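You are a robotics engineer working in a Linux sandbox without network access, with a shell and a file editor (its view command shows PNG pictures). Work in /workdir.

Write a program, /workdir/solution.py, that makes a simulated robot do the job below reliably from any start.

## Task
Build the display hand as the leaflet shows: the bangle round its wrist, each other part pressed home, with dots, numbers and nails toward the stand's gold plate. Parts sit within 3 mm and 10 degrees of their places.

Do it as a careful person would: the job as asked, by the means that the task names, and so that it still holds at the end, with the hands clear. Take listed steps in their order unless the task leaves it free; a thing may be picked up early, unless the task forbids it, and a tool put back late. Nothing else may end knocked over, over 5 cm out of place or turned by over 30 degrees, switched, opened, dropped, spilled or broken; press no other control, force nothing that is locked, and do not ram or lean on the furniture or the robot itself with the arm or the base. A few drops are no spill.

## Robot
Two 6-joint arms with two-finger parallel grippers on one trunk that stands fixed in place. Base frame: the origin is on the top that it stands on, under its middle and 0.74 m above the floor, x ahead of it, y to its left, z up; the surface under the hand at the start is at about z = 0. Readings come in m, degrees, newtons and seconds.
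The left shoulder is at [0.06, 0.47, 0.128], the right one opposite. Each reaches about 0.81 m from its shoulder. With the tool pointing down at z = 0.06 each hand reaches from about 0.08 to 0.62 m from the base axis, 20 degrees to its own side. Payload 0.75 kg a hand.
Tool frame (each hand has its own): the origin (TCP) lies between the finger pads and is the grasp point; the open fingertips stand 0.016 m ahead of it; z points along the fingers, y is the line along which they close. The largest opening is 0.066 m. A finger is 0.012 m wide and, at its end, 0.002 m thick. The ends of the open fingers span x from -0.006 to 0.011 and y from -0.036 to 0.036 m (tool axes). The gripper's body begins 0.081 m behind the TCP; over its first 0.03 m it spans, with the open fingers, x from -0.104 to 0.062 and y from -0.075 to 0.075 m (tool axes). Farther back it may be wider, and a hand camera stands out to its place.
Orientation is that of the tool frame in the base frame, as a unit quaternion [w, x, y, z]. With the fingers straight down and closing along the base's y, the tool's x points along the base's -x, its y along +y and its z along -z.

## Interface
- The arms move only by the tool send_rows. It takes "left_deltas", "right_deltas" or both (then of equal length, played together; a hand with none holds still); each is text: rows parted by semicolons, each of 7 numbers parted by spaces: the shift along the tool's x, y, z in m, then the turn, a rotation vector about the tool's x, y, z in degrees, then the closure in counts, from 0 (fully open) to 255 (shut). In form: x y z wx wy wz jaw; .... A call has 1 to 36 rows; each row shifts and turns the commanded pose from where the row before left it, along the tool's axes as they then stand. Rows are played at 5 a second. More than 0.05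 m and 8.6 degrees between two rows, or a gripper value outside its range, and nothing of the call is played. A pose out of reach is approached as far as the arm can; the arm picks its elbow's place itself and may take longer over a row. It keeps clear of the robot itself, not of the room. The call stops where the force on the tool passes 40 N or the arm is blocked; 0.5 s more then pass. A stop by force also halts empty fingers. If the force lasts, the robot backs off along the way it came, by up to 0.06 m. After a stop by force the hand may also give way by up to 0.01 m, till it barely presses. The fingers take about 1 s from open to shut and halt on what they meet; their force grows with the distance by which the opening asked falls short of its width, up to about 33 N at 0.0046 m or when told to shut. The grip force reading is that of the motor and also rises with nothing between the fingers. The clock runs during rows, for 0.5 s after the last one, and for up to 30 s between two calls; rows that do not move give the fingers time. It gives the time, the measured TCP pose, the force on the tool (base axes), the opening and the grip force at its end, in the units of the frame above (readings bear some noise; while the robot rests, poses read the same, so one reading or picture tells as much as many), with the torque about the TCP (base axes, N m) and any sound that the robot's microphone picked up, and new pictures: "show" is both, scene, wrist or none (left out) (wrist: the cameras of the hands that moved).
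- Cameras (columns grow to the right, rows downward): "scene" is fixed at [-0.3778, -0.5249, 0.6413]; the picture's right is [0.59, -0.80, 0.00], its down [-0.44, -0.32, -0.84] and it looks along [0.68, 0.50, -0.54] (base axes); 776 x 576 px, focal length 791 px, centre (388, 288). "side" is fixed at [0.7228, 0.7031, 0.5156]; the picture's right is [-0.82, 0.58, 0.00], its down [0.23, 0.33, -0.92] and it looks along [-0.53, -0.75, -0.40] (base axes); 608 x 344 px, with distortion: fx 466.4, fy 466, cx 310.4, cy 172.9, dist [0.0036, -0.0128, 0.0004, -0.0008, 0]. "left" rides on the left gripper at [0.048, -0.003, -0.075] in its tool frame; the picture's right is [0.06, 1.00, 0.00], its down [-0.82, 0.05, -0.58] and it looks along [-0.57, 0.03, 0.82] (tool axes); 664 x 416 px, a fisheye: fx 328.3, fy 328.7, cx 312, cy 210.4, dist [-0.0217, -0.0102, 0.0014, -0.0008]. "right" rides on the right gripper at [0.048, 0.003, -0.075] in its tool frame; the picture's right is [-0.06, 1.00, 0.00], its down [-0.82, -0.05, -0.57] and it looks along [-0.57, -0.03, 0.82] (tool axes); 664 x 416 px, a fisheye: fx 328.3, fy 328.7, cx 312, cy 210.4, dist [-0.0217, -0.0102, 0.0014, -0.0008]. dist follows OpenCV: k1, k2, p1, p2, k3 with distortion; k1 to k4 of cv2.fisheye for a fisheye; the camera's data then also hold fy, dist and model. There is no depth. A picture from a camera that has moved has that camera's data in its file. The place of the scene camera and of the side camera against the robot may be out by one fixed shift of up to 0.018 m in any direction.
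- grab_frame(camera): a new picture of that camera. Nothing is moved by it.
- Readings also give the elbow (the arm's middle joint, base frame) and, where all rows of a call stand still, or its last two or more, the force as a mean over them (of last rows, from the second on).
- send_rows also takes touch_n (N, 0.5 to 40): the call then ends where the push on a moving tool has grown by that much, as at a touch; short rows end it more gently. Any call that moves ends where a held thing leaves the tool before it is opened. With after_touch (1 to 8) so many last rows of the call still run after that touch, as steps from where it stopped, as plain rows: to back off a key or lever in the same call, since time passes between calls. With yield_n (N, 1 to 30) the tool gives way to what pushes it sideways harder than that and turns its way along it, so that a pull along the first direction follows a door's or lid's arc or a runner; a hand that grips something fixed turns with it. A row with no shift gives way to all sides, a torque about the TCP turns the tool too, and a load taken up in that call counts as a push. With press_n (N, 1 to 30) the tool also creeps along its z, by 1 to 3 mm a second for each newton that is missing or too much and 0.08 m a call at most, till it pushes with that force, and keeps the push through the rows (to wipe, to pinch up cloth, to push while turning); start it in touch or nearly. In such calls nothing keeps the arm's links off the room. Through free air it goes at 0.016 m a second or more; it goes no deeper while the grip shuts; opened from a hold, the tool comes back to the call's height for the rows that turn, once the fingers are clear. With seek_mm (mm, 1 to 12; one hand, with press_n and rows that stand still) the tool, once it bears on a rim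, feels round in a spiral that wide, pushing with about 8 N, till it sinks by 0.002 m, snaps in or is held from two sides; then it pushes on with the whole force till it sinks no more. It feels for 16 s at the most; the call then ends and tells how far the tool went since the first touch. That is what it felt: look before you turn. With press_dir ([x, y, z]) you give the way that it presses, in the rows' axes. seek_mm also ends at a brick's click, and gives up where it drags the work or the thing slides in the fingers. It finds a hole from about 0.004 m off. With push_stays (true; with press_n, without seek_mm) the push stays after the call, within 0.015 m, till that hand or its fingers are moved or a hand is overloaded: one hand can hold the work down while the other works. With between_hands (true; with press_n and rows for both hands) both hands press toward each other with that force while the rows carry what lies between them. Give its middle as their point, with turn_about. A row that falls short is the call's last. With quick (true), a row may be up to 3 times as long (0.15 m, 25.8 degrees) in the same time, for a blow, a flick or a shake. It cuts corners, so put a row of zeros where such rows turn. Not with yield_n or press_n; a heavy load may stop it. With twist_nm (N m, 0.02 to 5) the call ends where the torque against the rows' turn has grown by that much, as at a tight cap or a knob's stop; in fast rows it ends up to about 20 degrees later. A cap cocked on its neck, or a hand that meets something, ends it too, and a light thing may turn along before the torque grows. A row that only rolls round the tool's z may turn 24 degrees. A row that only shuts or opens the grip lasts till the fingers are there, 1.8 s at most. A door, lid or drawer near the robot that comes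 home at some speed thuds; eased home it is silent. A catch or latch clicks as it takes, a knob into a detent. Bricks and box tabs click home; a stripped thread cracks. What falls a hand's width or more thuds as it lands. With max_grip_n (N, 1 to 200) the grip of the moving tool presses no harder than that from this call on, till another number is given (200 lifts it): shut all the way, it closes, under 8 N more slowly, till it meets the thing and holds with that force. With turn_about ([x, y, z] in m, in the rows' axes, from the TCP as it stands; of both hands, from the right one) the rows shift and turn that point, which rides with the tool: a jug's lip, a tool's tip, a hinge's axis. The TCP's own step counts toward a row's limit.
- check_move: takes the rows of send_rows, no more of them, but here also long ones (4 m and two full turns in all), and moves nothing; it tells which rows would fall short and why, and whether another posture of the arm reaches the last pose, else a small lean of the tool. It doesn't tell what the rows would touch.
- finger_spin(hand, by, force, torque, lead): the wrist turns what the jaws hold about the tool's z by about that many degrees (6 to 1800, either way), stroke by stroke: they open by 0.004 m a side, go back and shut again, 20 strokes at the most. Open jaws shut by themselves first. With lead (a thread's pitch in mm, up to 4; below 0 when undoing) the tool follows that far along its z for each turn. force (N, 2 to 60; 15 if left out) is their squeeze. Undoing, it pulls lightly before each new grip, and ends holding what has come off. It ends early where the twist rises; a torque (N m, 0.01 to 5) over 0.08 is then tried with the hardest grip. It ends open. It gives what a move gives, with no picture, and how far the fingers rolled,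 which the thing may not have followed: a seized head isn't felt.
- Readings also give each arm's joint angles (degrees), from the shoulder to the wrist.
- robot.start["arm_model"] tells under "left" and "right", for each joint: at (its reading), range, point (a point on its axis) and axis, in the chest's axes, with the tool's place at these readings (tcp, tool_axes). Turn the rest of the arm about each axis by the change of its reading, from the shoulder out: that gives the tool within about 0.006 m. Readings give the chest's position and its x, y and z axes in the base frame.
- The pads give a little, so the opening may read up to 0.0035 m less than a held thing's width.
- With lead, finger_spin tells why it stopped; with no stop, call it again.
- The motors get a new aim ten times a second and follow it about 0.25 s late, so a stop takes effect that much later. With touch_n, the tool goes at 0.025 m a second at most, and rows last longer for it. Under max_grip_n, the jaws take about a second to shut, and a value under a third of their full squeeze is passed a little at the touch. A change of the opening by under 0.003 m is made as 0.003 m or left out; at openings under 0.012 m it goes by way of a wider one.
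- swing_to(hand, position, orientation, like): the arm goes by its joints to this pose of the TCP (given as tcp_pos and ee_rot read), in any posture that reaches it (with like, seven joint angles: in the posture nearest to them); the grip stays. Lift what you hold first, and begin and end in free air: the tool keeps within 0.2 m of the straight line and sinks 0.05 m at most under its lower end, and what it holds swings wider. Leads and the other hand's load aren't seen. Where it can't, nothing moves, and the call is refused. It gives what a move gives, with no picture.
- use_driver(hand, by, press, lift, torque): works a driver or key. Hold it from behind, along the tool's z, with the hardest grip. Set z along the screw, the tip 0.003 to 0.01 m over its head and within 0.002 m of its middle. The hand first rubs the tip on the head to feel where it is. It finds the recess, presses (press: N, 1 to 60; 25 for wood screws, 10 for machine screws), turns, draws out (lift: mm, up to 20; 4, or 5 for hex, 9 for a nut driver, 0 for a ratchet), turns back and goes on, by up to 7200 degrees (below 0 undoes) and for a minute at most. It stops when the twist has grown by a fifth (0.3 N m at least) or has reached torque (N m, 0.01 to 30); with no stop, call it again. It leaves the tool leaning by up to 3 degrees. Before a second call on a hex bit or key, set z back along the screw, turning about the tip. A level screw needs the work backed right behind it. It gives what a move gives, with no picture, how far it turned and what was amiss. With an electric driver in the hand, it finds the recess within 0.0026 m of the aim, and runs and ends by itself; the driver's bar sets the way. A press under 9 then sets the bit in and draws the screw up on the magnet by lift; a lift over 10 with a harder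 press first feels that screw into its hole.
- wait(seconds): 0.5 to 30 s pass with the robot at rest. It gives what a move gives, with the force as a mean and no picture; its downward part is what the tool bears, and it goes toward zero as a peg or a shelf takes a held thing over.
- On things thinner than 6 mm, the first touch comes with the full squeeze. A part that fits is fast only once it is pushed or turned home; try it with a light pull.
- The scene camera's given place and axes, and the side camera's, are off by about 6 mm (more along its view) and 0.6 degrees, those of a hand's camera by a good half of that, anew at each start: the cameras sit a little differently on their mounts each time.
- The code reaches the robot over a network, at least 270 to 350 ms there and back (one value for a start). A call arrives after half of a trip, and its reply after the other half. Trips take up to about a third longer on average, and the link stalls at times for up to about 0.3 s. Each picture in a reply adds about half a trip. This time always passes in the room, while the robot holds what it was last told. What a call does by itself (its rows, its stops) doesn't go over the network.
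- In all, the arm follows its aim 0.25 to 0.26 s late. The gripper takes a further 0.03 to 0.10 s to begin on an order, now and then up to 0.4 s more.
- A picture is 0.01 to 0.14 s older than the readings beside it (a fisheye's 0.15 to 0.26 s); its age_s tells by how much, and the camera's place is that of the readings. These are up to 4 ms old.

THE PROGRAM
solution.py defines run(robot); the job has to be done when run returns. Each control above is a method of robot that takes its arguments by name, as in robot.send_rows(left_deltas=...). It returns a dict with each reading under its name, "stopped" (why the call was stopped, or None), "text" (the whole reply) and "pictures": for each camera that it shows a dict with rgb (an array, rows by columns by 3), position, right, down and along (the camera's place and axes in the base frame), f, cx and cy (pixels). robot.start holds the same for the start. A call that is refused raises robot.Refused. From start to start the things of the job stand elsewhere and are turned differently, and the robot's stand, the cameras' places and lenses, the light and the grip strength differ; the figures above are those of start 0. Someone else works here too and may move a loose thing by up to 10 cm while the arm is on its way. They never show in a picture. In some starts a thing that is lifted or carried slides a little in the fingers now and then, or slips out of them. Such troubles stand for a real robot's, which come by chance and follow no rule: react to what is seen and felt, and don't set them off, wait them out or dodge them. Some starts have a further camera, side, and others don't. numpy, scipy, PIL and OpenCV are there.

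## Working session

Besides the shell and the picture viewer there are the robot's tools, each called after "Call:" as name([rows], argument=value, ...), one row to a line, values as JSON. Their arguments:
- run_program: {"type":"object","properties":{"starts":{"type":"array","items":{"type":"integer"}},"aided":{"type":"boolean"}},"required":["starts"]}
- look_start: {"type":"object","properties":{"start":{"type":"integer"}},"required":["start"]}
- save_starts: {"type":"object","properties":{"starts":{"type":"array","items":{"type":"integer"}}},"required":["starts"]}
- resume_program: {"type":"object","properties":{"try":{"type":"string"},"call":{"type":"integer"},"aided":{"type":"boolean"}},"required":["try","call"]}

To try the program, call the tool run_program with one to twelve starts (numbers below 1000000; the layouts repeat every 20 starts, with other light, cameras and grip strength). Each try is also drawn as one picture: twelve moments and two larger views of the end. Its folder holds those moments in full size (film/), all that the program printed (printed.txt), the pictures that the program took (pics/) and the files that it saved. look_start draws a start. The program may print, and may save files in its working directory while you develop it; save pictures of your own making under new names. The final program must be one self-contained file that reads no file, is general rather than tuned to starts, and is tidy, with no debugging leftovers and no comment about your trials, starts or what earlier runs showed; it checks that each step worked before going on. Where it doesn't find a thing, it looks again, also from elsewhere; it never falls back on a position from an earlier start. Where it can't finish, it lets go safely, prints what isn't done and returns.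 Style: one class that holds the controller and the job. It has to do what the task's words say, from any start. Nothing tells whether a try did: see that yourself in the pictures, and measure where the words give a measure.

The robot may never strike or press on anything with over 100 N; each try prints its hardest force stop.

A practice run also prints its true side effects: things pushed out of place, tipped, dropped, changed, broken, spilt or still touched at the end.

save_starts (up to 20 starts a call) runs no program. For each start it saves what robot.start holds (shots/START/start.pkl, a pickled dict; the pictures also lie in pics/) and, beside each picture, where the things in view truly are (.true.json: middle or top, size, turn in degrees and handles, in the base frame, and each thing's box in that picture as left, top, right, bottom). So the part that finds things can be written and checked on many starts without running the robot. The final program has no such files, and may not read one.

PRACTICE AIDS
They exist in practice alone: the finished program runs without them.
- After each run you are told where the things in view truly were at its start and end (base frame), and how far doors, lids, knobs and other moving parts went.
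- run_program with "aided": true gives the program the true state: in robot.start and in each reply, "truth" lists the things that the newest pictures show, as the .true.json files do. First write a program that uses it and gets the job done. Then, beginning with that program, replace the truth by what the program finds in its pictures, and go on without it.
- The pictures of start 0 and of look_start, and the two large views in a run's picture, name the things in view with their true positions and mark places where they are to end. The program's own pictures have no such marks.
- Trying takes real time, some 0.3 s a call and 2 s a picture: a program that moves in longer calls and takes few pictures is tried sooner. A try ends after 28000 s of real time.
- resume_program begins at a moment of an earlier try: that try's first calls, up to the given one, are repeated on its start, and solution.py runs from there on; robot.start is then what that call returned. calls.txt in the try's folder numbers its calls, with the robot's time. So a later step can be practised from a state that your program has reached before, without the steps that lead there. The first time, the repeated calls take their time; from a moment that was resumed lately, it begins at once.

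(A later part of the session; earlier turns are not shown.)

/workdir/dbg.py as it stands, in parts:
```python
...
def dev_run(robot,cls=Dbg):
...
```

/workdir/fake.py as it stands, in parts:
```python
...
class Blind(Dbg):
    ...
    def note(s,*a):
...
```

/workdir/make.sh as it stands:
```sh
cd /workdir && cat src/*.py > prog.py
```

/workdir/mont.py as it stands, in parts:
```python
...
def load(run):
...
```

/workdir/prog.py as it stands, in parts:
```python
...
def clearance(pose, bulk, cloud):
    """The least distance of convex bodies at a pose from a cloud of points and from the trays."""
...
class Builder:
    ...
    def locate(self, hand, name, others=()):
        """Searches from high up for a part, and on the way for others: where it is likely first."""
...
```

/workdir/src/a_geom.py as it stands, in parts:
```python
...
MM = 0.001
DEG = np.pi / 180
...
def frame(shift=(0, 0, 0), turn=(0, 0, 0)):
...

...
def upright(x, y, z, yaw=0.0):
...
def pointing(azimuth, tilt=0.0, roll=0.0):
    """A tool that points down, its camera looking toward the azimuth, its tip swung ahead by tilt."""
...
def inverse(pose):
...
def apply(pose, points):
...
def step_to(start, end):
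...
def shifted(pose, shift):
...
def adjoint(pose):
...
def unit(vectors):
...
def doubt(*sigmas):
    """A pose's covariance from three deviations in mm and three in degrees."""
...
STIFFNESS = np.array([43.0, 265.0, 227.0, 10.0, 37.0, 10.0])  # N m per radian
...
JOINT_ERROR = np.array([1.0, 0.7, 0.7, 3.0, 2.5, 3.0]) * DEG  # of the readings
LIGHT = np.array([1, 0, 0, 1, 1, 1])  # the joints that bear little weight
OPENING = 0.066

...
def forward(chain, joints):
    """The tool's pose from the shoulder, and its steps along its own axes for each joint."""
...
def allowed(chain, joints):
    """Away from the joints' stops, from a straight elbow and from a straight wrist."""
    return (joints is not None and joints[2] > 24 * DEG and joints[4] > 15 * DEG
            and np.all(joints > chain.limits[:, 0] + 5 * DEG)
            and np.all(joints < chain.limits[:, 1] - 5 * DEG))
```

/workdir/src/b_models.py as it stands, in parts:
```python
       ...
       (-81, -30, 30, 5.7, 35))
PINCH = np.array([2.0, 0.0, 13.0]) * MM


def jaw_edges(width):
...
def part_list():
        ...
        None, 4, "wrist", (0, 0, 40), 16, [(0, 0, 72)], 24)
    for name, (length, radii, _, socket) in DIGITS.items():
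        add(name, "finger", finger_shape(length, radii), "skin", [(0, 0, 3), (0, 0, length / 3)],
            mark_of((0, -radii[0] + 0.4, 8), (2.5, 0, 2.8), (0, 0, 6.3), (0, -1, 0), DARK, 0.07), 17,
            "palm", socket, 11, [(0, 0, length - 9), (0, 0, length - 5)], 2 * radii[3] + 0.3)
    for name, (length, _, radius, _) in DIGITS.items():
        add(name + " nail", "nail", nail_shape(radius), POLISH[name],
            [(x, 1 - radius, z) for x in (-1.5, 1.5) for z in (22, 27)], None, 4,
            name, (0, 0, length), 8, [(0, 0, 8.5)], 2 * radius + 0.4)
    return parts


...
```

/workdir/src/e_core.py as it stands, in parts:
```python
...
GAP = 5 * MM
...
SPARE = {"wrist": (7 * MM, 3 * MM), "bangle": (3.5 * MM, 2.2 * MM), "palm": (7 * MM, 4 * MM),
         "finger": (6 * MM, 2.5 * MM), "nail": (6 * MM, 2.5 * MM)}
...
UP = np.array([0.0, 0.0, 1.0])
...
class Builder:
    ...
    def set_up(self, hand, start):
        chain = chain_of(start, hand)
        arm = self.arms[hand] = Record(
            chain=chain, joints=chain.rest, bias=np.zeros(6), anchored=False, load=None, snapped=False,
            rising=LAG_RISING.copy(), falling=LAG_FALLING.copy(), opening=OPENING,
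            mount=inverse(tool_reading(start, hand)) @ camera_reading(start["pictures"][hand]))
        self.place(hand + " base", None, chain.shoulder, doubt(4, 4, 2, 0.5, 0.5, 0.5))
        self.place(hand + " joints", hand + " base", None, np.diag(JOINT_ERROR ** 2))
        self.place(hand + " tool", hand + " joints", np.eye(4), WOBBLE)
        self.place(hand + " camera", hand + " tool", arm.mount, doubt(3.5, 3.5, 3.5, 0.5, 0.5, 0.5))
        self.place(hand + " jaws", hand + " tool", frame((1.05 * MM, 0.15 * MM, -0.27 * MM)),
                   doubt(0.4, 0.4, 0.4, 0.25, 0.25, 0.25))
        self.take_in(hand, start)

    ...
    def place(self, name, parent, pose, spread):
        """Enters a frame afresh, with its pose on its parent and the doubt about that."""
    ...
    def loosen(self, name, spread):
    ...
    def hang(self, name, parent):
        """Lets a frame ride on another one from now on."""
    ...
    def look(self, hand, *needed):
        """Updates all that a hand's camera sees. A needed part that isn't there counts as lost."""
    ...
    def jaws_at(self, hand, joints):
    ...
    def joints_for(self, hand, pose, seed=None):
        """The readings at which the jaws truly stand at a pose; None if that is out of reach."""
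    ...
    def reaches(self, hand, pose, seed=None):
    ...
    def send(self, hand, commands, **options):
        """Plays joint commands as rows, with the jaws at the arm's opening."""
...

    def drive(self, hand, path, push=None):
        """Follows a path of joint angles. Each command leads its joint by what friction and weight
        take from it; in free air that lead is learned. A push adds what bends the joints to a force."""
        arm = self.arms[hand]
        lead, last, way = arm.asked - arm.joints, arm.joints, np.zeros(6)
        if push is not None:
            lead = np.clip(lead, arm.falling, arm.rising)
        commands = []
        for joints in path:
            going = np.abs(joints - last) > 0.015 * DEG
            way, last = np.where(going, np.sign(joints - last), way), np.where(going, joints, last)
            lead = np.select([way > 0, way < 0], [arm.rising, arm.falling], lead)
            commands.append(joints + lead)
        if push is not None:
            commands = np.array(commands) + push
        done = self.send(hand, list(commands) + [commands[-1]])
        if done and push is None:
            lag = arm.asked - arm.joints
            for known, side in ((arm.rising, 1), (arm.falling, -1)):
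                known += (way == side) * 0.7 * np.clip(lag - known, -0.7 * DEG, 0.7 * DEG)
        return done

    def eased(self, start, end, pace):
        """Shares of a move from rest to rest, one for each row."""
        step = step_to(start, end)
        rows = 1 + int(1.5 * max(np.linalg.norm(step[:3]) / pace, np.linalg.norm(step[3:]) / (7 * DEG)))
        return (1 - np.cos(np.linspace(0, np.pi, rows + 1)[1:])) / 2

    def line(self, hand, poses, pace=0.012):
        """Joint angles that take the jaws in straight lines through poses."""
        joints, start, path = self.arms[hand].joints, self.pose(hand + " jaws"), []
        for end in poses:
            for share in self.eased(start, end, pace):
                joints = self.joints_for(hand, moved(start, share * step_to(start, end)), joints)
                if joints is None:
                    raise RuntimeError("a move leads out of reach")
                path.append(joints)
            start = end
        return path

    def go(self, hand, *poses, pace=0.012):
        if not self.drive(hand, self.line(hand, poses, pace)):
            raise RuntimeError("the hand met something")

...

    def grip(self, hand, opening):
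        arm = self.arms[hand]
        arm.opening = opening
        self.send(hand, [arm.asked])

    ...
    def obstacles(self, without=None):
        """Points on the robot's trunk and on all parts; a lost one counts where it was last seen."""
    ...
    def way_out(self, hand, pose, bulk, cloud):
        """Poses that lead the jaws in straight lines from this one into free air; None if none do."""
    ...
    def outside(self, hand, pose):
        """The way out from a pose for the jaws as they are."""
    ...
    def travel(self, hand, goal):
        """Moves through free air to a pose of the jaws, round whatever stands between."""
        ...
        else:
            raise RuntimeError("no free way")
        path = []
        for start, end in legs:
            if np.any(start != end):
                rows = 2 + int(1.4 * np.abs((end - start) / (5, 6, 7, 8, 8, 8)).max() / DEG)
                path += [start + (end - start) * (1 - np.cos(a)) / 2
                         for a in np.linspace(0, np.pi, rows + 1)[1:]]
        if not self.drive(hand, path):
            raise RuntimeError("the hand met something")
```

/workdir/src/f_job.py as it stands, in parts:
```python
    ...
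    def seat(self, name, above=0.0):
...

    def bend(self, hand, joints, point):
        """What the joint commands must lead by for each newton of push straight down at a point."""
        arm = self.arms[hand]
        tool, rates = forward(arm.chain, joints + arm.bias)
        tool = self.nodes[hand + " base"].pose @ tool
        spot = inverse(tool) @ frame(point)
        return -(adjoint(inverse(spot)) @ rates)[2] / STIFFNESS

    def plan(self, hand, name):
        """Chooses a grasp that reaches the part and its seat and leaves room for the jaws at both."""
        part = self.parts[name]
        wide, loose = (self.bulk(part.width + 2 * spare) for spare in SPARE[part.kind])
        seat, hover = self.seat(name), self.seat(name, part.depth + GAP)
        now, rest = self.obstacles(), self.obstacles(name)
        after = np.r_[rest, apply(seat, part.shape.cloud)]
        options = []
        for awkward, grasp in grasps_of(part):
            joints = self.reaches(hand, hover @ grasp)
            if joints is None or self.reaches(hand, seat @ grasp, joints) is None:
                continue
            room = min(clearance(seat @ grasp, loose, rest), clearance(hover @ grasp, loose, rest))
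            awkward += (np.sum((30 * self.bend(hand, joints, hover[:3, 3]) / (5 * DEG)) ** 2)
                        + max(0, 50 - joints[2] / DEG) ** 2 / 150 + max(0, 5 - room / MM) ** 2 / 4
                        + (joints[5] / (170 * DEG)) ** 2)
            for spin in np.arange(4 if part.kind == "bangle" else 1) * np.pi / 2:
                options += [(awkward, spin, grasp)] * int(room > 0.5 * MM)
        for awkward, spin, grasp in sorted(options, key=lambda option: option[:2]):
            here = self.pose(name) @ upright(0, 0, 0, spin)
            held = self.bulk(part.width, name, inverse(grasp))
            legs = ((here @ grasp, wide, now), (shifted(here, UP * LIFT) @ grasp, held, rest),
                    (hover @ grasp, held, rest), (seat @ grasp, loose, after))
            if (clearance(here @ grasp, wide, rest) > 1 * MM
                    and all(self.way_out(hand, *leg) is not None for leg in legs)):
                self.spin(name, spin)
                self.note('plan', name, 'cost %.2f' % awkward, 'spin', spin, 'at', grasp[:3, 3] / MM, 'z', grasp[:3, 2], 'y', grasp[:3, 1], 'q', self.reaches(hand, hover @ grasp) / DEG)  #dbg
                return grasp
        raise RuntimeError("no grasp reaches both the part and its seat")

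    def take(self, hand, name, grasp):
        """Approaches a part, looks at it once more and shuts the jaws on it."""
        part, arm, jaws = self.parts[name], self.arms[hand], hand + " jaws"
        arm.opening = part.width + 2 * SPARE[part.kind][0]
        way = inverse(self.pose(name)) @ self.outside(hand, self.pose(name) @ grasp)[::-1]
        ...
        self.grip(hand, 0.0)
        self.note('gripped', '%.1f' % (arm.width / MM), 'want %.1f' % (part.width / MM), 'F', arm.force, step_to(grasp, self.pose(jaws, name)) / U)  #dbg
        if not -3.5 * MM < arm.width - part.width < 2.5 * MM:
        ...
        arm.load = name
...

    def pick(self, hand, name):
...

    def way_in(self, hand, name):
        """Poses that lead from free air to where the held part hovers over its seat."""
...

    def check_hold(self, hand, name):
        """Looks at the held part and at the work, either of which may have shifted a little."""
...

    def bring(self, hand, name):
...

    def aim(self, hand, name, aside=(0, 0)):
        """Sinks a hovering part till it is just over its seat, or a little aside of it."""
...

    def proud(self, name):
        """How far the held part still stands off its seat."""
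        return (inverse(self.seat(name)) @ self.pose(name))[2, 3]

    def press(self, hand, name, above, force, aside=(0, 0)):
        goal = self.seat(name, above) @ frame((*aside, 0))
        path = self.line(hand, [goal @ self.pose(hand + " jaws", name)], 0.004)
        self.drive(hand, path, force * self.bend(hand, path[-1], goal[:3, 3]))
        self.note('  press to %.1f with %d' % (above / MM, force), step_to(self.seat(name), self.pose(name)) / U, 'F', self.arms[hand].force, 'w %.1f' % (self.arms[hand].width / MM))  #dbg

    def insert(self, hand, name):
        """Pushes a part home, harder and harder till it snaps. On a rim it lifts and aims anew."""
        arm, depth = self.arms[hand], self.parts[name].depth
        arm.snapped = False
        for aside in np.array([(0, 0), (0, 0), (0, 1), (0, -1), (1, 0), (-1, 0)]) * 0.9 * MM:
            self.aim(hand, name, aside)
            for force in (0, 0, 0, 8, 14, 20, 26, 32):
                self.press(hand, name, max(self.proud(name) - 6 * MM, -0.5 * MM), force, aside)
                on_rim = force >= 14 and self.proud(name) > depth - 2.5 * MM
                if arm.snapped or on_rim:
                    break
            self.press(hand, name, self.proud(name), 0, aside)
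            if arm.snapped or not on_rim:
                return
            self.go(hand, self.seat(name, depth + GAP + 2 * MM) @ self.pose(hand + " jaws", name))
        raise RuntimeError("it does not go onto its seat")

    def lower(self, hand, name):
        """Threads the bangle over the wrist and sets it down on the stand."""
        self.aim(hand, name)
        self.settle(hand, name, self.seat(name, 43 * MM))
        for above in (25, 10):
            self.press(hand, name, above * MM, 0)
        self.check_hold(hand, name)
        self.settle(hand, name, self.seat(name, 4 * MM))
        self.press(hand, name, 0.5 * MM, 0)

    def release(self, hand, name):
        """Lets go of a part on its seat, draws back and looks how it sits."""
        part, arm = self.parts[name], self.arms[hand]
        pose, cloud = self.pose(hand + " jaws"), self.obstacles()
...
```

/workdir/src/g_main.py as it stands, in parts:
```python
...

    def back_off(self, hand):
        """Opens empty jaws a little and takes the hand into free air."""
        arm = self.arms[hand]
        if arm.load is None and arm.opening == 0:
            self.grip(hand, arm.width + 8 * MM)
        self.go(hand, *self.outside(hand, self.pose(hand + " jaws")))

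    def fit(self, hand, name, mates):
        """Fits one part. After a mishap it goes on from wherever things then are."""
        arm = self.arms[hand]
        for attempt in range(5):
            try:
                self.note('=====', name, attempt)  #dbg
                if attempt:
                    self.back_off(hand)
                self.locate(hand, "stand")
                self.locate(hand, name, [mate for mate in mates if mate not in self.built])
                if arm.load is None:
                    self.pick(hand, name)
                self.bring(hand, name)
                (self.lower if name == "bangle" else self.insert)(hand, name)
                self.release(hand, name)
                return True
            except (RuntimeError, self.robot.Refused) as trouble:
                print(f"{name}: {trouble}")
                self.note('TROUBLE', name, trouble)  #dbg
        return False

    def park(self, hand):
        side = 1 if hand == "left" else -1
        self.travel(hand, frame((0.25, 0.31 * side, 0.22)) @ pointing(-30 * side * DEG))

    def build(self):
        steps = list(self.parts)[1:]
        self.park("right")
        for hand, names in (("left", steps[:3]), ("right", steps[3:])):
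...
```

```bash
cd /workdir && rm -rf src_old && cp -r src src_old && python - <<'EOF'
import re
def sub(f,a,b,n=1):
    t=open(f).read(); assert t.count(a)>=1,(f,a); open(f,'w').write(t.replace(a,b,n))
def cut(f,a,b,new):
    t=open(f).read(); i=t.index(a); j=t.index(b,i) if b else len(t); open(f,'w').write(t[:i]+new+t[j:])
sub('src/a_geom.py','LIGHT = np.array([1, 0, 0, 1, 1, 1])  # the joints that bear little weight\n','')
cut('src/a_geom.py','    """Away from the joints','            and np.all(joints >','''    """Away from the joints' stops, from a straight or folded elbow and from a straight wrist."""
    return (joints is not None and 24 * DEG < joints[2] < 150 * DEG and joints[4] > 15 * DEG
''')
sub('src/b_models.py','PINCH = np.array([2.0, 0.0, 13.0]) * MM\n','PINCH = np.array([2.0, 0.0, 13.0]) * MM\nTIPS = np.array([2.0, 0.0, 15.9]) * MM\n')
sub('src/b_models.py','[(0, 0, 8.5)]','[(0, 0, 10)]')
cut('src/e_core.py','    def drive(self','    def eased','''    def drive(self, hand, path):
        """Follows a path of joint angles through free air. Each command leads its joint by what
        friction and weight take from it, and that lead is learned from long moves."""
        arm = self.arms[hand]
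        lead, last, run = np.clip(arm.asked - arm.joints, arm.falling, arm.rising), arm.joints, np.zeros(6)
        commands = []
        for joints in path:
            step = (joints - last) * (np.abs(joints - last) > 0.015 * DEG)
            last, run = last + step, run * (run * step >= 0) + step
            lead = np.select([run > 0, run < 0], [arm.rising, arm.falling], lead)
            commands.append(joints + lead)
        self.play(hand, commands)
        for known, side in ((arm.rising, 1), (arm.falling, -1)):
            known += (side * run > 2 * DEG) * 0.5 * np.clip(arm.asked - arm.joints - known, -DEG, DEG)

    def play(self, hand, commands):
        if not self.send(hand, list(commands) + [commands[-1]]):
            raise RuntimeError("the hand met something")

''')
cut('src/e_core.py','    def go(self','    def grip(self','''    def go(self, hand, *poses):
        self.drive(hand, self.line(hand, poses))

    def altered(self, hand, command, motion):
        """A joint command after a rigid motion of the jaws in the room."""
        command = self.joints_for(hand, motion @ self.jaws_at(hand, command), command)
        if command is None:
            raise RuntimeError("a move leads out of reach")
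        return command

    def dip(self, hand, command):
        """Rises over a command and comes down on it. The joints stick and slip by millimetres, but
        when they always come from the same side they always stop equally far from their command."""
        outward = self.pose(hand + " jaws")[:3, 3] - self.arms[hand].chain.shoulder[:3, 3]
        axes = np.array([UP, unit(np.cross(UP, outward))]) * MM
        self.play(hand, [self.altered(hand, command, frame(shift @ axes)) for shift in np.array(
            [(5, 0), (10, 3), (10, 5), (10, 5), (7.5, 3), (5, 1), (2.5, 0), (0, 0)])])

    def settle(self, hand, name, goal, within):
        """After a dip, dips again till a frame that rides on the jaws has stopped at a pose."""
        for _ in range(8):
            pose = self.pose(name)
            miss, turn = goal[:3, 3] - pose[:3, 3], pose[:3, :3] @ step_to(pose, goal)[3:]
            self.note('  miss', name, miss / MM, turn / DEG)  #dbg
            if np.hypot(*miss[:2]) < within and abs(miss[2]) < 2.5 * MM and np.abs(turn).max() < 1.2 * DEG:
                return
            motion = frame(pose[:3, 3] + 0.85 * miss, turn * (np.abs(turn) > 0.7 * DEG)) @ frame(-pose[:3, 3])
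            self.dip(hand, self.altered(hand, self.arms[hand].asked, motion))

    def sink(self, hand, name, level, pace):
        """Goes on down after a dip till a frame has reached a height or is held up."""
        arm, stalls = self.arms[hand], 0
        for _ in range(30):
            height = self.pose(name)[2, 3]
            if height < level + 1 * MM or stalls > 5 * MM or arm.snapped:
                return
            step = np.clip(0.6 * (height - level), 1.3 * MM, pace)
            self.play(hand, [self.altered(hand, arm.asked, frame(-UP * step * share)) for share in (0.5, 1)])
            stalls = stalls + step if height - self.pose(name)[2, 3] < 0.25 * step else 0

    def bend(self, hand, joints, point):
        """What the joint commands must lead by for each newton of push straight down at a point."""
        arm = self.arms[hand]
        tool, rates = forward(arm.chain, joints + arm.bias)
        tool = self.nodes[hand + " base"].pose @ tool
        spot = inverse(tool) @ frame(point)
        return -(adjoint(inverse(spot)) @ rates)[2] / STIFFNESS

    def push(self, hand, name, hopeless):
        """Presses a part down, harder and harder till it snaps home, then eases off."""
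        arm = self.arms[hand]
        for _ in range(7):
            more = 4.5 * self.bend(hand, arm.joints, self.pose(name)[:3, 3])
            going = not arm.snapped and self.send(hand, [arm.asked + more * k for k in (0.5, 1, 1)])
            self.note('  push', step_to(self.seat(name), self.pose(name)) / U, 'F', arm.force, 'w %.1f' % (arm.width / MM))  #dbg
            if arm.snapped or not going or hopeless():
                break
        if arm.anchored:
            self.play(hand, np.linspace(arm.asked, arm.joints + (arm.rising + arm.falling) / 2, 4)[1:])

''')
sub('src/e_core.py','''        if not self.drive(hand, path):
            raise RuntimeError("the hand met something")
''','''        self.drive(hand, path)
''')
sub('src/e_core.py','def line(self, hand, poses, pace=0.012):','def line(self, hand, poses):')
sub('src/e_core.py','self.eased(start, end, pace):','self.eased(start, end):')
sub('src/e_core.py','def eased(self, start, end, pace):','def eased(self, start, end):')
sub('src/e_core.py','np.linalg.norm(step[:3]) / pace,','np.linalg.norm(step[:3]) / 0.012,')
sub('src/e_core.py','load=None, snapped=False,','load=None, grasp=None,\n            snapped=False,')
cut('src/f_job.py','    def bend(self','    def plan(self','')
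cut('src/f_job.py','            awkward += (np.sum','        for awkward, spin, grasp in sorted','''            give = 0 if part.kind == "bangle" else 30 * self.bend(hand, joints, hover[:3, 3]) / (5 * DEG)
            awkward += (np.sum(give ** 2) + max(0, 50 - joints[2] / DEG) ** 2 / 150
                        + max(0, 5 - room / MM) ** 2 / 4 + (joints[5] / (170 * DEG)) ** 2)
            for spin in np.arange(12 if part.kind == "bangle" else 1) * np.pi / 6:
                joints = self.reaches(hand, self.pose(name) @ upright(0, 0, 0, spin) @ grasp)
                if joints is not None and room > 0.5 * MM:
                    cramped = max(0, joints[2] / DEG - 130) ** 2 / 200 + (joints[3] / (60 * DEG)) ** 2
                    options.append((awkward + cramped, spin, grasp))
''')
cut('src/f_job.py','    def take(self','        self.note(\'gripped\'','''    def approach(self, hand, name, grasp):
        """Takes the empty jaws to a pose on a part, with one more look at it on the way."""
        jaws, over = hand + " jaws", frame(UP * 9 * MM)
        self.arms[hand].snapped = False
        way = inverse(self.pose(name)) @ self.outside(hand, over @ self.pose(name) @ grasp)[::-1]
        self.travel(hand, self.pose(name) @ way[0])
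        self.look(hand, name)
        goal = self.pose(name) @ grasp
        self.go(hand, *self.pose(name) @ way, over @ goal)
        self.dip(hand, self.arms[hand].asked)
        self.settle(hand, jaws, over @ goal, 1 * MM)
        self.sink(hand, jaws, goal[2, 3], 6 * MM)
        if np.abs(step_to(self.pose(jaws), goal)[:3]).max() > 3 * MM:
            raise RuntimeError("the jaws do not get to it")

    def take(self, hand, name, grasp):
        """Shuts the jaws on a part."""
        part, arm, jaws = self.parts[name], self.arms[hand], hand + " jaws"
        arm.opening, arm.grasp = part.width + 2 * SPARE[part.kind][0], grasp
        self.approach(hand, name, grasp)
        self.grip(hand, 0.0)
''')
cut('src/f_job.py','    def way_in(self','    def check_hold','''    def target(self, hand, name, above=0.0):
        """The pose for a held part over its seat. The bangle keeps the slant it has in the jaws."""
        slant = np.eye(4)
        if name == "bangle":
            grasp = self.arms[hand].grasp
            slant, pinch = grasp @ self.pose(name, hand + " jaws"), apply(grasp, PINCH)
            slant[:3, 3] += pinch - apply(slant, pinch)
        return self.seat(name, above) @ slant

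    def way_in(self, hand, name):
        """Poses that lead from free air to where the held part hovers over its seat."""
        hover = self.target(hand, name, self.parts[name].depth + GAP) @ self.pose(hand + " jaws", name)
        return self.outside(hand, hover)[::-1] + [hover]

''')
cut('src/f_job.py','    def aim(self',None,'''    def proud(self, name):
        """How far a part stands off its seat."""
        return (inverse(self.seat(name)) @ self.pose(name))[2, 3]

    def insert(self, hand, name):
        """Sets a hovering part gently onto its seat and pushes. From a rim it lifts and aims anew."""
        arm, depth = self.arms[hand], self.parts[name].depth
        hovering = arm.asked
        for x, y, turn in ((0, 0, 0), (0, 0, 0), (0, 1, 0), (0, -1, 0), (1, 0, 0), (-1, 0, 0),
                           (0, 0, 4), (0, 0, -4)):
            self.dip(hand, hovering)
            self.check_hold(hand, name)
            goal = self.seat(name, depth + GAP) @ upright(x * MM, y * MM, 0, turn * DEG)
            self.settle(hand, name, goal, 0.55 * MM)
            hovering = arm.asked
            self.sink(hand, name, self.seat(name)[2, 3], 3 * MM)
            aside = np.hypot(*step_to(goal, self.pose(name))[:2])
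            self.note('  sunk', step_to(self.seat(name), self.pose(name)) / U, 'F', arm.force)  #dbg
            if arm.snapped or aside < 1.1 * MM or self.proud(name) < depth - 4.5 * MM:
                self.push(hand, name, lambda: not -3.5 * MM < self.proud(name) < 0.78 * depth)
                if arm.snapped or self.proud(name) < 0.78 * depth:
                    return
        self.dip(hand, hovering)
        raise RuntimeError("it does not go onto its seat")

    def lower(self, hand, name):
        """Threads the hovering bangle over the wrist and sets it down on the stand."""
        self.dip(hand, self.arms[hand].asked)
        self.check_hold(hand, name)
        for start, end in ((self.parts[name].depth + GAP, 46 * MM), (46 * MM, 0.5 * MM)):
            self.settle(hand, name, self.target(hand, name, start), 1 * MM)
            self.sink(hand, name, self.target(hand, name, end)[2, 3], 9 * MM)
        self.note('  sunk', step_to(self.target(hand, name), self.pose(name)) / U, 'F', self.arms[hand].force)  #dbg
        if self.pose(name)[2, 3] > self.target(hand, name, 20 * MM)[2, 3]:
            raise RuntimeError("it does not go over the wrist")

    def release(self, hand, name):
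        """Lets go of a part on its seat, draws back and looks how it sits."""
        part, arm = self.parts[name], self.arms[hand]
        pose, cloud = self.pose(hand + " jaws"), self.obstacles()
        arm.load = None
        self.grip(hand, max(part.width + 2 * (SPARE[part.kind][1] + np.array([0, 1, 2, 3.5]) * MM),
                            key=lambda width: clearance(pose, self.bulk(width), cloud)))
        if arm.snapped:
            self.place(name, part.host, part.seat, doubt(0.3, 0.3, 0.4, 0.5, 0.5, 1.5))
        elif name == "bangle":
            self.place(name, part.host, part.seat, doubt(1.5, 3, 0.7, 1, 1, 1))
        else:
            self.place(name, part.host, shifted(part.seat, UP * 3 * MM), doubt(0.7, 0.7, 2.5, 3, 3, 3))
        self.loosen("stand", doubt(1.5, 1.5, 0, 0, 0, 1.5))
        self.withdraw(hand)
        self.look(hand)
        self.note('seated', name, step_to(self.seat(name), self.pose(name)) / U, arm.snapped)  #dbg

    def withdraw(self, hand):
        self.go(hand, *self.outside(hand, self.pose(hand + " jaws")))

    def reach_down(self, hand, name, height):
        """Sets the jaws' tips on a part's axis, at a height on it, closing from front to back."""
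        bulk, cloud = self.bulk(self.arms[hand].opening), self.obstacles(name)
        for tilt, azimuth in product((0, 6, 12, 19, 26), (0, np.pi)):
            grasp = frame(UP * height) @ pointing(azimuth, tilt * DEG) @ frame(-TIPS)
            pose = self.pose(name) @ grasp
            joints = self.reaches(hand, shifted(pose, UP * 20 * MM))
            if joints is not None and joints[2] > 35 * DEG and self.way_out(hand, pose, bulk, cloud):
                return self.approach(hand, name, grasp)
        raise RuntimeError("its top is out of reach")

    def centre(self, hand, name):
        """Spreads the jaws inside the bangle till it lies evenly round the wrist."""
        for _ in range(3):
            self.note('  bangle at', step_to(self.seat(name), self.pose(name)) / U)  #dbg
            if np.linalg.norm(step_to(self.seat(name), self.pose(name))[:3]) < 1.5 * MM:
                return
            self.arms[hand].opening = 45 * MM
            self.reach_down(hand, "wrist", 5 * MM)
            self.grip(hand, 51 * MM)
            self.grip(hand, 45 * MM)
            self.place(name, "stand", self.parts[name].seat, doubt(1.5, 2, 0.7, 1, 1, 1))
            self.loosen("stand", doubt(1, 1, 0, 0, 0, 1))
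            self.withdraw(hand)
            self.look(hand, name)

    def tamp(self, hand, name):
        """Presses on the top of a part that has not snapped. If that won't do, it is to be taken off."""
        arm, part = self.arms[hand], self.parts[name]
        if part.kind != "nail":
            arm.opening, top = 0.0, part.shape.cloud[:, 2].max()
            self.reach_down(hand, name, top + 2 * MM)
            self.sink(hand, hand + " jaws", self.pose(hand + " jaws")[2, 3] - 10 * MM, 3 * MM)
            self.push(hand, name, lambda: self.pose(hand + " jaws", name)[2, 3] < top)
            self.withdraw(hand)
        if not arm.snapped:
            self.hang(name, None)
            raise RuntimeError("it has not snapped home")
        self.place(name, part.host, part.seat, doubt(0.3, 0.3, 0.4, 0.5, 0.5, 1.5))
''')
cut('src/g_main.py','    def back_off','    def park','''    def back_off(self, hand):
        """Opens empty jaws a little and takes the hand into free air."""
        arm = self.arms[hand]
        if arm.load is None and arm.opening == 0:
            self.grip(hand, arm.width + 8 * MM)
        self.withdraw(hand)

    def fit(self, hand, name, mates):
        """Fits one part. After a mishap it goes on from wherever things then are."""
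        arm = self.arms[hand]
        for attempt in range(6):
            try:
                self.note('=====', name, attempt)  #dbg
                if attempt:
                    self.back_off(hand)
                self.locate(hand, "stand")
                self.locate(hand, name, [mate for mate in mates if mate not in self.built])
                if self.nodes[name].parent is None:
                    self.pick(hand, name)
                if arm.load:
                    self.bring(hand, name)
                    (self.lower if name == "bangle" else self.insert)(hand, name)
                    self.release(hand, name)
                if name == "bangle":
                    self.centre(hand, name)
                elif not arm.snapped:
                    self.tamp(hand, name)
                self.built.append(name)
                return True
            except (RuntimeError, self.robot.Refused) as trouble:
                print(f"{name}: {trouble}")
                self.note('TROUBLE', name, trouble)  #dbg
        return False

''')
EOF
sh make.sh; cat fake.py
```

```text
# kinematic stand-in for the robot: checks planning and rows without the simulator
import sys,pickle,json,glob,time
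from dbg import *
class Fake:
    class Refused(Exception): pass
    def __init__(s,n):
        s.start=pickle.load(open(f'/workdir/shots/{n}/start.pkl','rb')); s.t=0; s.ch={h:chain_of(s.start,h) for h in('left','right')}
        s.q={h:s.ch[h].rest.copy() for h in s.ch}; s.qc={h:s.q[h].copy() for h in s.ch}; s.w={h:0.066 for h in s.ch}; s.calls=0
        T={}
        for f in glob.glob(f'/workdir/shots/{n}/pics/*.true.json'):
            for t in json.load(open(f))['things']: T[t['name']]=t
        s.start['truth']=list(T.values())
    def reply(s):
        r=dict(time=s.t,stopped=None,text=''); s.calls+=1
        for h in s.ch:
            T=s.ch[h].shoulder@forward(s.ch[h],s.q[h])[0]
            r.update({h+'_tcp_pos':T[:3,3].round(4),h+'_ee_rot':np.roll(Rotation.from_matrix(T[:3,:3]).as_quat(),1).round(3),h+'_joint angles':np.insert(s.q[h]/DEG,2,0).round(1),h+'_width':s.w[h],h+'_wrist_force':[0,0,0]})
        return r
    def follow(s,h): s.q[h]=np.clip(s.q[h],s.qc[h]-LAG_RISING*1.1,s.qc[h]-LAG_FALLING*1.1)
    def swing_to(s,hand,position,orientation,like):
        s.qc[hand]=np.array(like)[JOINTS]*DEG; s.follow(hand); s.t+=1.5; return s.reply()
    def send_rows(s,**k):
        for h in s.ch:
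            for row in k.get(h+'_deltas','').split(';') if h+'_deltas' in k else []:
                v=np.array(row.split(),float); assert np.linalg.norm(v[:3])<=0.05 and np.linalg.norm(v[3:6])<=8.6
                s.qc[h]=backward(s.ch[h],moved(forward(s.ch[h],s.qc[h])[0],v[:6]*[1,1,1,DEG,DEG,DEG]),s.qc[h]); s.follow(h); s.t+=0.2
                s.w[h]=max(0.066*(1-v[6]/255),s.b.parts[s.b.now].width if v[6]==255 else 0)
        s.t+=0.9; return s.reply()
class Blind(Dbg):
    def look(s,hand,*needed):
        v=s.arms[hand].view=view_of(s.robot.start['pictures'][hand]); return v
    def fit(s,hand,name,m): s.now=name; return Builder.fit(s,hand,name,m)
    def press(s,hand,name,above,force,aside=(0,0)):
        Builder.press(s,hand,name,above,0,aside); s.arms[hand].snapped=above<0
    def note(s,*a):
        if a[0]=='plan' and len(sys.argv)>2: print(*a)
        if a[0]=='TROUBLE': print(*a,traceback.extract_tb(a[2].__traceback__)[-2].name)
prog.print=lambda *a:None
if __name__=='__main__':
  for n in eval(sys.argv[1]):
    rb=Fake(n); b=rb.b=Blind(rb); b.aid(); t=time.time()
    if len(b.known())<14: print(n,'missing',set(b.parts)-set(b.known())); continue
    b.build(); print(n,len(b.built),'sim %.0f s'%rb.t,rb.calls,'calls cpu %.0f'%(time.time()-t),flush=True)
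```

```bash
cd /workdir && python - <<'EOF'
def sub(f,a,b,n=1):
    t=open(f).read(); assert t.count(a)>=1,(f,a); open(f,'w').write(t.replace(a,b,n))
sub('src/f_job.py','[2, 3] < top)','[2, 3] < top + 10 * MM)')
sub('fake.py','''    def press(s,hand,name,above,force,aside=(0,0)):
        Builder.press(s,hand,name,above,0,aside); s.arms[hand].snapped=above<0
''','''    def push(s,hand,name,hopeless): s.arms[hand].snapped=s.now!='index' or not s.arms[hand].load
    def centre(s,hand,name):
        s.nodes[name].pose=shifted(s.nodes[name].pose,(0,0.004,0)); Builder.centre(s,hand,name)
''')
EOF
sh make.sh; (python fake.py 'range(0,10)' 2>&1 | tail -40 > v/f1.txt &  python fake.py 'range(10,20)' 2>&1 | tail -40 > v/f2.txt; wait); cat v/f1.txt v/f2.txt | cut -c1-150
```

```text
0 13 sim 700 s 309 calls cpu 20
1 13 sim 730 s 322 calls cpu 19
2 13 sim 692 s 312 calls cpu 19
3 13 sim 684 s 307 calls cpu 17
4 13 sim 802 s 338 calls cpu 15
TROUBLE bangle the jaws do not get to it take
5 13 sim 824 s 352 calls cpu 15
6 13 sim 666 s 314 calls cpu 16
TROUBLE bangle the jaws do not get to it take
TROUBLE bangle the jaws do not get to it take
7 13 sim 806 s 353 calls cpu 16
8 13 sim 661 s 306 calls cpu 17
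TROUBLE index its top is out of reach tamp
TROUBLE index its top is out of reach tamp
TROUBLE index its top is out of reach tamp
TROUBLE index its top is out of reach tamp
TROUBLE index its top is out of reach tamp
TROUBLE index its top is out of reach tamp
9 5 sim 385 s 171 calls cpu 8
10 13 sim 707 s 309 calls cpu 20
11 13 sim 751 s 322 calls cpu 20
TROUBLE index its top is out of reach tamp
TROUBLE index its top is out of reach tamp
TROUBLE index its top is out of reach tamp
TROUBLE index its top is out of reach tamp
TROUBLE index its top is out of reach tamp
TROUBLE index its top is out of reach tamp
12 5 sim 333 s 162 calls cpu 8
13 13 sim 742 s 322 calls cpu 18
14 13 sim 711 s 317 calls cpu 18
15 13 sim 744 s 315 calls cpu 15
16 13 sim 729 s 319 calls cpu 15
17 13 sim 662 s 313 calls cpu 14
18 13 sim 705 s 309 calls cpu 16
19 13 sim 685 s 316 calls cpu 16
```

```bash
cd /workdir && python - <<'EOF'
import pickle,numpy as np
o=pickle.load(open('runs/013_start205/cyc.pkl','rb'))
for pi in (0,1):
    r=[x for x in o if x[0]==pi and x[1] in(1,3)]
    print(np.round([x[3][0,2]-x[2][-1,2] for x in r],1)); print(np.round([x[3][1,2]-x[3][0,2] for x in r],1))
L=pickle.load(open('runs/013_start205/log.pkl','rb'))
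F=np.array([r['right_wrist_force'] for k,a,r in L[1:] if len(a.get('right_deltas','').split(';'))==3])
print(len(F)); print(F[:64,2].round(0)); print(F[64:,2].round(0))
EOF
python fake.py '[9,12]' v | grep "index c" | cut -c1-200
```

```text
[4.9 5.8 4.2 6.3 5.1 2.5 5.1 4.1 4.8 3.9 4.9 5.  3.3 4.7 5.  5.8]
[3.5 5.9 4.8 5.  5.7 6.5 5.8 6.6 5.9 7.3 5.5 7.9 5.7 5.4 5.1 3.8]
[4.  4.7 2.  3.2 1.8 3.5 3.  4.1 3.1 2.6 2.4 2.5 3.4 2.7 2.4 2.2]
[3.2 1.5 3.6 2.8 3.4 3.9 3.2 2.3 4.1 3.8 2.7 3.3 2.4 2.5 3.  2. ]
128
[3. 2. 3. 4. 3. 3. 3. 2. 3. 2. 3. 2. 3. 3. 3. 4. 3. 3. 3. 3. 3. 3. 3. 3.
 3. 2. 4. 3. 4. 3. 3. 4. 3. 3. 2. 4. 2. 3. 2. 3. 2. 2. 4. 3. 3. 3. 3. 2.
 4. 4. 2. 3. 3. 3. 3. 3. 3. 4. 3. 3. 3. 4. 2. 4.]
[3. 2. 2. 2. 2. 2. 2. 3. 3. 2. 2. 2. 3. 3. 2. 2. 3. 2. 1. 1. 3. 3. 3. 3.
 1. 2. 2. 2. 3. 2. 2. 2. 3. 2. 2. 2. 3. 3. 3. 3. 1. 2. 2. 2. 3. 2. 2. 3.
 2. 4. 2. 3. 2. 3. 2. 2. 1. 1. 3. 2. 1. 2. 2. 3.]
plan index cost 1.17 spin 0.0 at [-0.4  0.6 48.1] z [ 0.1 -0.2 -1. ] y [0.9 0.5 0. ] q [62.7 33.2 46.2  1.5 88.7 -7.2]
plan index cost 1.57 spin 0.0 at [-0.  -0.7 48.1] z [ 0.   0.2 -1. ] y [-1.  0.  0.] q [71.8 35.9 41.5  0.5 90.7 -2.2]
```

```bash
cd /workdir && python - <<'EOF'
def sub(f,a,b,n=1):
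    t=open(f).read(); assert t.count(a)>=1,(f,a); open(f,'w').write(t.replace(a,b,n))
sub('src/e_core.py','stalls > 5 * MM','stalls > 1.7 * pace')
sub('src/f_job.py','[2, 3], 9 * MM)','[2, 3], 6 * MM)')
sub('src/f_job.py','''    def reach_down(self, hand, name, height):
        """Sets the jaws' tips on a part's axis, at a height on it, closing from front to back."""''','''    def reach_down(self, hand, name, height, azimuths):
        """Sets the jaws' tips on a part's axis, at a height on it, as upright as they reach."""''')
sub('src/f_job.py','''product((0, 6, 12, 19, 26), (0, np.pi)):
            grasp = frame(UP * height) @ pointing(azimuth, tilt * DEG)''','''product((0, 6, 12, 19, 26), azimuths):
            grasp = frame(UP * height) @ pointing(azimuth * DEG, tilt * DEG)''')
sub('src/f_job.py','"wrist", 5 * MM)','"wrist", 5 * MM, (0, 180))')
sub('src/f_job.py','top + 2 * MM)','top + 2 * MM, range(0, 360, 30))')
EOF
sh make.sh; python fake.py '[5,7,9,12]' 2>&1 | tail | cut -c1-150
cat > solution.py <<'EOF'
import sys; sys.path.insert(0,'/workdir')
from dbg import *
def run(robot): dev_run(robot)
EOF
```

```text
TROUBLE bangle the jaws do not get to it take
5 13 sim 826 s 354 calls cpu 13
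TROUBLE bangle the jaws do not get to it take
TROUBLE bangle the jaws do not get to it take
7 13 sim 809 s 355 calls cpu 15
9 13 sim 816 s 343 calls cpu 15
12 13 sim 690 s 318 calls cpu 14
```

Call:
run_program(starts=[200,209,219,205])

```text
start 200: the program ran to its end; ended at 701 s after 354 calls; force stops 0; side effects: none; picture: runs/014_start200/film.png
truly, at the start (base frame, m): hand stand middle [0.167, -0.047, 0.017], turned -178.0 degrees; jade bangle middle [0.18, 0.288, 0.01], turned -90.0 degrees; wrist piece middle [0.18, 0.188, 0.032], turned -90.0 degrees; palm piece middle [0.285, 0.24, 0.046], turned -90.0 degrees; thumb piece middle [0.27, -0.28, 0.031], turned -84.0 degrees; index finger piece middle [0.259, -0.169, 0.038], turned -84.0 degrees; middle finger piece middle [0.273, -0.316, 0.044], turned -84.0 degrees; ring finger piece middle [0.262, -0.206, 0.041], turned -84.0 degrees; little finger piece middle [0.266, -0.243, 0.033], turned -84.0 degrees; red nail tip middle [0.172, -0.215, 0.021], turned -84.0 degrees; pink nail tip middle [0.183, -0.325, 0.021], turned -84.0 degrees; gold nail tip middle [0.169, -0.178, 0.021], turned -84.0 degrees; purple nail tip middle [0.176, -0.252, 0.021], turned -84.0 degrees; teal nail tip middle [0.179, -0.288, 0.021], turned -84.0 degrees; display hand leaflet middle [0.508, -0.194, 0.133], turned -90.0 degrees; grey hand part tray middle [0.225, 0.24, 0.006], turned -90.0 degrees
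truly, at the end (base frame, m): hand stand middle [0.167, -0.047, 0.017], turned -178.0 degrees; jade bangle middle [0.166, -0.048, 0.024], turned 92.0 degrees; wrist piece middle [0.167, -0.048, 0.046], turned -178.0 degrees; palm piece middle [0.179, -0.047, 0.1], turned -178.0 degrees; thumb piece middle [0.223, -0.046, 0.118], turned 2.0 degrees; index finger piece middle [0.259, -0.169, 0.038], turned -84.0 degrees; middle finger piece middle [0.273, -0.316, 0.044], turned -84.0 degrees; ring finger piece middle [0.262, -0.206, 0.041], turned -84.0 degrees; little finger piece middle [0.163, 0.173, 0.012], turned 41.0 degrees; red nail tip middle [0.172, -0.215, 0.021], turned -84.0 degrees; pink nail tip middle [0.183, -0.325, 0.021], turned -84.0 degrees; gold nail tip middle [0.169, -0.178, 0.021], turned -84.0 degrees; purple nail tip middle [0.176, -0.252, 0.021], turned -84.0 degrees; teal nail tip middle [0.179, -0.288, 0.021], turned -84.0 degrees; white finger tray middle [0.216, -0.248, 0.009], turned -84.0 degrees; grey hand part tray middle [0.225, 0.24, 0.006], turned -90.0 degrees
little: the little is not where it was
little: the little is nowhere to be seen
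little: the little is nowhere to be seen
little: the little is nowhere to be seen
little: the little is nowhere to be seen
little: the little is nowhere to be seen
Not fitted: little, index, ring, middle, thumb nail, little nail, index nail, ring nail, middle nail

start 209: the program ran to its end; ended at 210 s after 108 calls; force stops 5, the hardest at 46 N; side effects: shirt basket was pushed out of place; picture: runs/014_start209/film.png
truly, at the start (base frame, m): hand stand middle [0.288, 0.046, 0.017], turned 130.0 degrees; jade bangle middle [0.278, 0.365, 0.01], turned -100.0 degrees; wrist piece middle [0.261, 0.266, 0.032], turned -100.0 degrees; palm piece middle [0.373, 0.299, 0.046], turned -100.0 degrees; thumb piece middle [0.368, -0.229, 0.031], turned -85.0 degrees; index finger piece middle [0.359, -0.119, 0.038], turned -85.0 degrees; middle finger piece middle [0.372, -0.266, 0.044], turned -85.0 degrees; ring finger piece middle [0.362, -0.155, 0.041], turned -85.0 degrees; little finger piece middle [0.365, -0.192, 0.033], turned -85.0 degrees; red nail tip middle [0.272, -0.163, 0.021], turned -85.0 degrees; pink nail tip middle [0.281, -0.274, 0.021], turned -85.0 degrees; gold nail tip middle [0.268, -0.126, 0.021], turned -85.0 degrees; purple nail tip middle [0.275, -0.2, 0.021], turned -85.0 degrees; teal nail tip middle [0.278, -0.237, 0.021], turned -85.0 degrees; white finger tray middle [0.315, -0.197, 0.009], turned -85.0 degrees; display hand leaflet middle [0.587, -0.081, 0.133], turned -102.0 degrees
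truly, at the end (base frame, m): hand stand middle [0.288, 0.046, 0.017], turned 130.0 degrees; jade bangle middle [0.244, 0.488, 0.01], turned -101.0 degrees; wrist piece middle [0.287, 0.046, 0.046], turned 130.0 degrees; palm piece middle [0.338, 0.422, 0.046], turned -107.0 degrees; thumb piece middle [0.368, -0.229, 0.031], turned -85.0 degrees; index finger piece middle [0.359, -0.119, 0.038], turned -85.0 degrees; middle finger piece middle [0.372, -0.266, 0.044], turned -85.0 degrees; ring finger piece middle [0.362, -0.155, 0.041], turned -85.0 degrees; little finger piece middle [0.365, -0.192, 0.033], turned -85.0 degrees; red nail tip middle [0.272, -0.163, 0.021], turned -85.0 degrees; pink nail tip middle [0.281, -0.274, 0.021], turned -85.0 degrees; gold nail tip middle [0.268, -0.126, 0.021], turned -85.0 degrees; purple nail tip middle [0.275, -0.2, 0.021], turned -85.0 degrees; teal nail tip middle [0.278, -0.237, 0.021], turned -85.0 degrees; grey hand part tray middle [0.278, 0.434, 0.006], turned -101.0 degrees; white finger tray middle [0.315, -0.197, 0.009], turned -85.0 degrees
bangle: the bangle is not where it was
bangle: the hand met something
bangle: the hand met something
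bangle: the hand met something
bangle: the hand met something
bangle: the hand met something
Not fitted: bangle, palm, thumb, little, index, ring, middle, thumb nail, little nail, index nail, ring nail, middle nail

start 219: the program ran to its end; ended at 676 s after 322 calls; force stops 1, the hardest at 134 N; side effects: none; picture: runs/014_start219/film.png
truly, at the start (base frame, m): hand stand middle [0.238, 0.014, 0.017], turned -145.0 degrees; jade bangle middle [0.229, 0.317, 0.01], turned -98.0 degrees; wrist piece middle [0.215, 0.218, 0.032], turned -98.0 degrees; palm piece middle [0.326, 0.255, 0.046], turned -98.0 degrees; thumb piece middle [0.312, -0.288, 0.031], turned -89.0 degrees; index finger piece middle [0.31, -0.177, 0.038], turned -89.0 degrees; middle finger piece middle [0.313, -0.325, 0.044], turned -89.0 degrees; ring finger piece middle [0.311, -0.214, 0.041], turned -89.0 degrees; little finger piece middle [0.312, -0.251, 0.033], turned -89.0 degrees; red nail tip middle [0.221, -0.216, 0.021], turned -89.0 degrees; pink nail tip middle [0.223, -0.327, 0.021], turned -89.0 degrees; gold nail tip middle [0.22, -0.179, 0.021], turned -89.0 degrees; purple nail tip middle [0.221, -0.253, 0.021], turned -89.0 degrees; teal nail tip middle [0.222, -0.29, 0.021], turned -89.0 degrees; display hand leaflet middle [0.49, -0.225, 0.133], turned -92.0 degrees; white finger tray middle [0.262, -0.252, 0.009], turned -89.0 degrees
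truly, at the end (base frame, m): hand stand middle [0.238, 0.014, 0.017], turned -145.0 degrees; jade bangle middle [0.239, 0.013, 0.024], turned -4.0 degrees; wrist piece middle [0.239, 0.014, 0.046], turned -144.0 degrees; palm piece middle [0.248, 0.021, 0.1], turned -144.0 degrees; thumb piece middle [0.284, 0.046, 0.118], turned -143.0 degrees; index finger piece middle [0.31, -0.177, 0.038], turned -89.0 degrees; middle finger piece middle [0.313, -0.325, 0.044], turned -89.0 degrees; ring finger piece middle [0.311, -0.214, 0.041], turned -89.0 degrees; little finger piece middle [0.2, 0.113, 0.008], turned 23.0 degrees; red nail tip middle [0.221, -0.216, 0.021], turned -89.0 degrees; pink nail tip middle [0.223, -0.327, 0.021], turned -89.0 degrees; gold nail tip middle [0.22, -0.179, 0.021], turned -89.0 degrees; purple nail tip middle [0.221, -0.253, 0.021], turned -89.0 degrees; teal nail tip middle [0.222, -0.29, 0.021], turned -89.0 degrees; white finger tray middle [0.262, -0.252, 0.009], turned -89.0 degrees; grey hand part tray middle [0.266, 0.264, 0.006], turned -98.0 degrees
little: the little is not where it was
little: the little is nowhere to be seen
little: the little is nowhere to be seen
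little: the little is nowhere to be seen
little: the little is nowhere to be seen
little: the hand met something
Not fitted: little, index, ring, middle, thumb nail, little nail, index nail, ring nail, middle nail

start 205: the program ran to its end; ended at 1178 s after 556 calls; force stops 0; side effects: none; picture: runs/014_start205/film.png
truly, at the start (base frame, m): hand stand middle [0.255, -0.001, 0.017], turned 79.0 degrees; jade bangle middle [0.265, 0.304, 0.01], turned -86.0 degrees; wrist piece middle [0.272, 0.205, 0.032], turned -86.0 degrees; palm piece middle [0.373, 0.264, 0.046], turned -86.0 degrees; thumb piece middle [0.356, -0.291, 0.031], turned -95.0 degrees; index finger piece middle [0.366, -0.181, 0.038], turned -95.0 degrees; middle finger piece middle [0.353, -0.328, 0.044], turned -95.0 degrees; ring finger piece middle [0.363, -0.217, 0.041], turned -95.0 degrees; little finger piece middle [0.36, -0.254, 0.033], turned -95.0 degrees; red nail tip middle [0.272, -0.21, 0.021], turned -95.0 degrees; pink nail tip middle [0.263, -0.321, 0.021], turned -95.0 degrees; gold nail tip middle [0.275, -0.173, 0.021], turned -95.0 degrees; purple nail tip middle [0.269, -0.247, 0.021], turned -95.0 degrees; teal nail tip middle [0.266, -0.284, 0.021], turned -95.0 degrees; white finger tray middle [0.31, -0.25, 0.009], turned -95.0 degrees; grey hand part tray middle [0.313, 0.26, 0.006], turned -86.0 degrees
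truly, at the end (base frame, m): hand stand middle [0.255, -0.001, 0.017], turned 78.0 degrees; jade bangle middle [0.254, -0.003, 0.024], turned 162.0 degrees; wrist piece middle [0.254, -0.001, 0.046], turned 79.0 degrees; palm piece middle [0.252, -0.013, 0.1], turned 79.0 degrees; thumb piece middle [0.243, -0.056, 0.118], turned 78.0 degrees; index finger piece middle [0.248, -0.032, 0.163], turned 79.0 degrees; middle finger piece middle [0.252, -0.012, 0.17], turned 79.0 degrees; ring finger piece middle [0.256, 0.009, 0.166], turned 79.0 degrees; little finger piece middle [0.26, 0.03, 0.158], turned 79.0 degrees; red nail tip middle [0.244, -0.056, 0.152], turned 80.0 degrees; pink nail tip middle [0.249, -0.032, 0.204], turned 80.0 degrees; gold nail tip middle [0.252, -0.012, 0.217], turned 80.0 degrees; purple nail tip middle [0.256, 0.009, 0.21], turned 80.0 degrees; teal nail tip middle [0.261, 0.029, 0.194], turned 78.0 degrees; white finger tray middle [0.312, -0.247, 0.009], turned -95.0 degrees; grey hand part tray middle [0.313, 0.26, 0.006], turned -86.0 degrees
```

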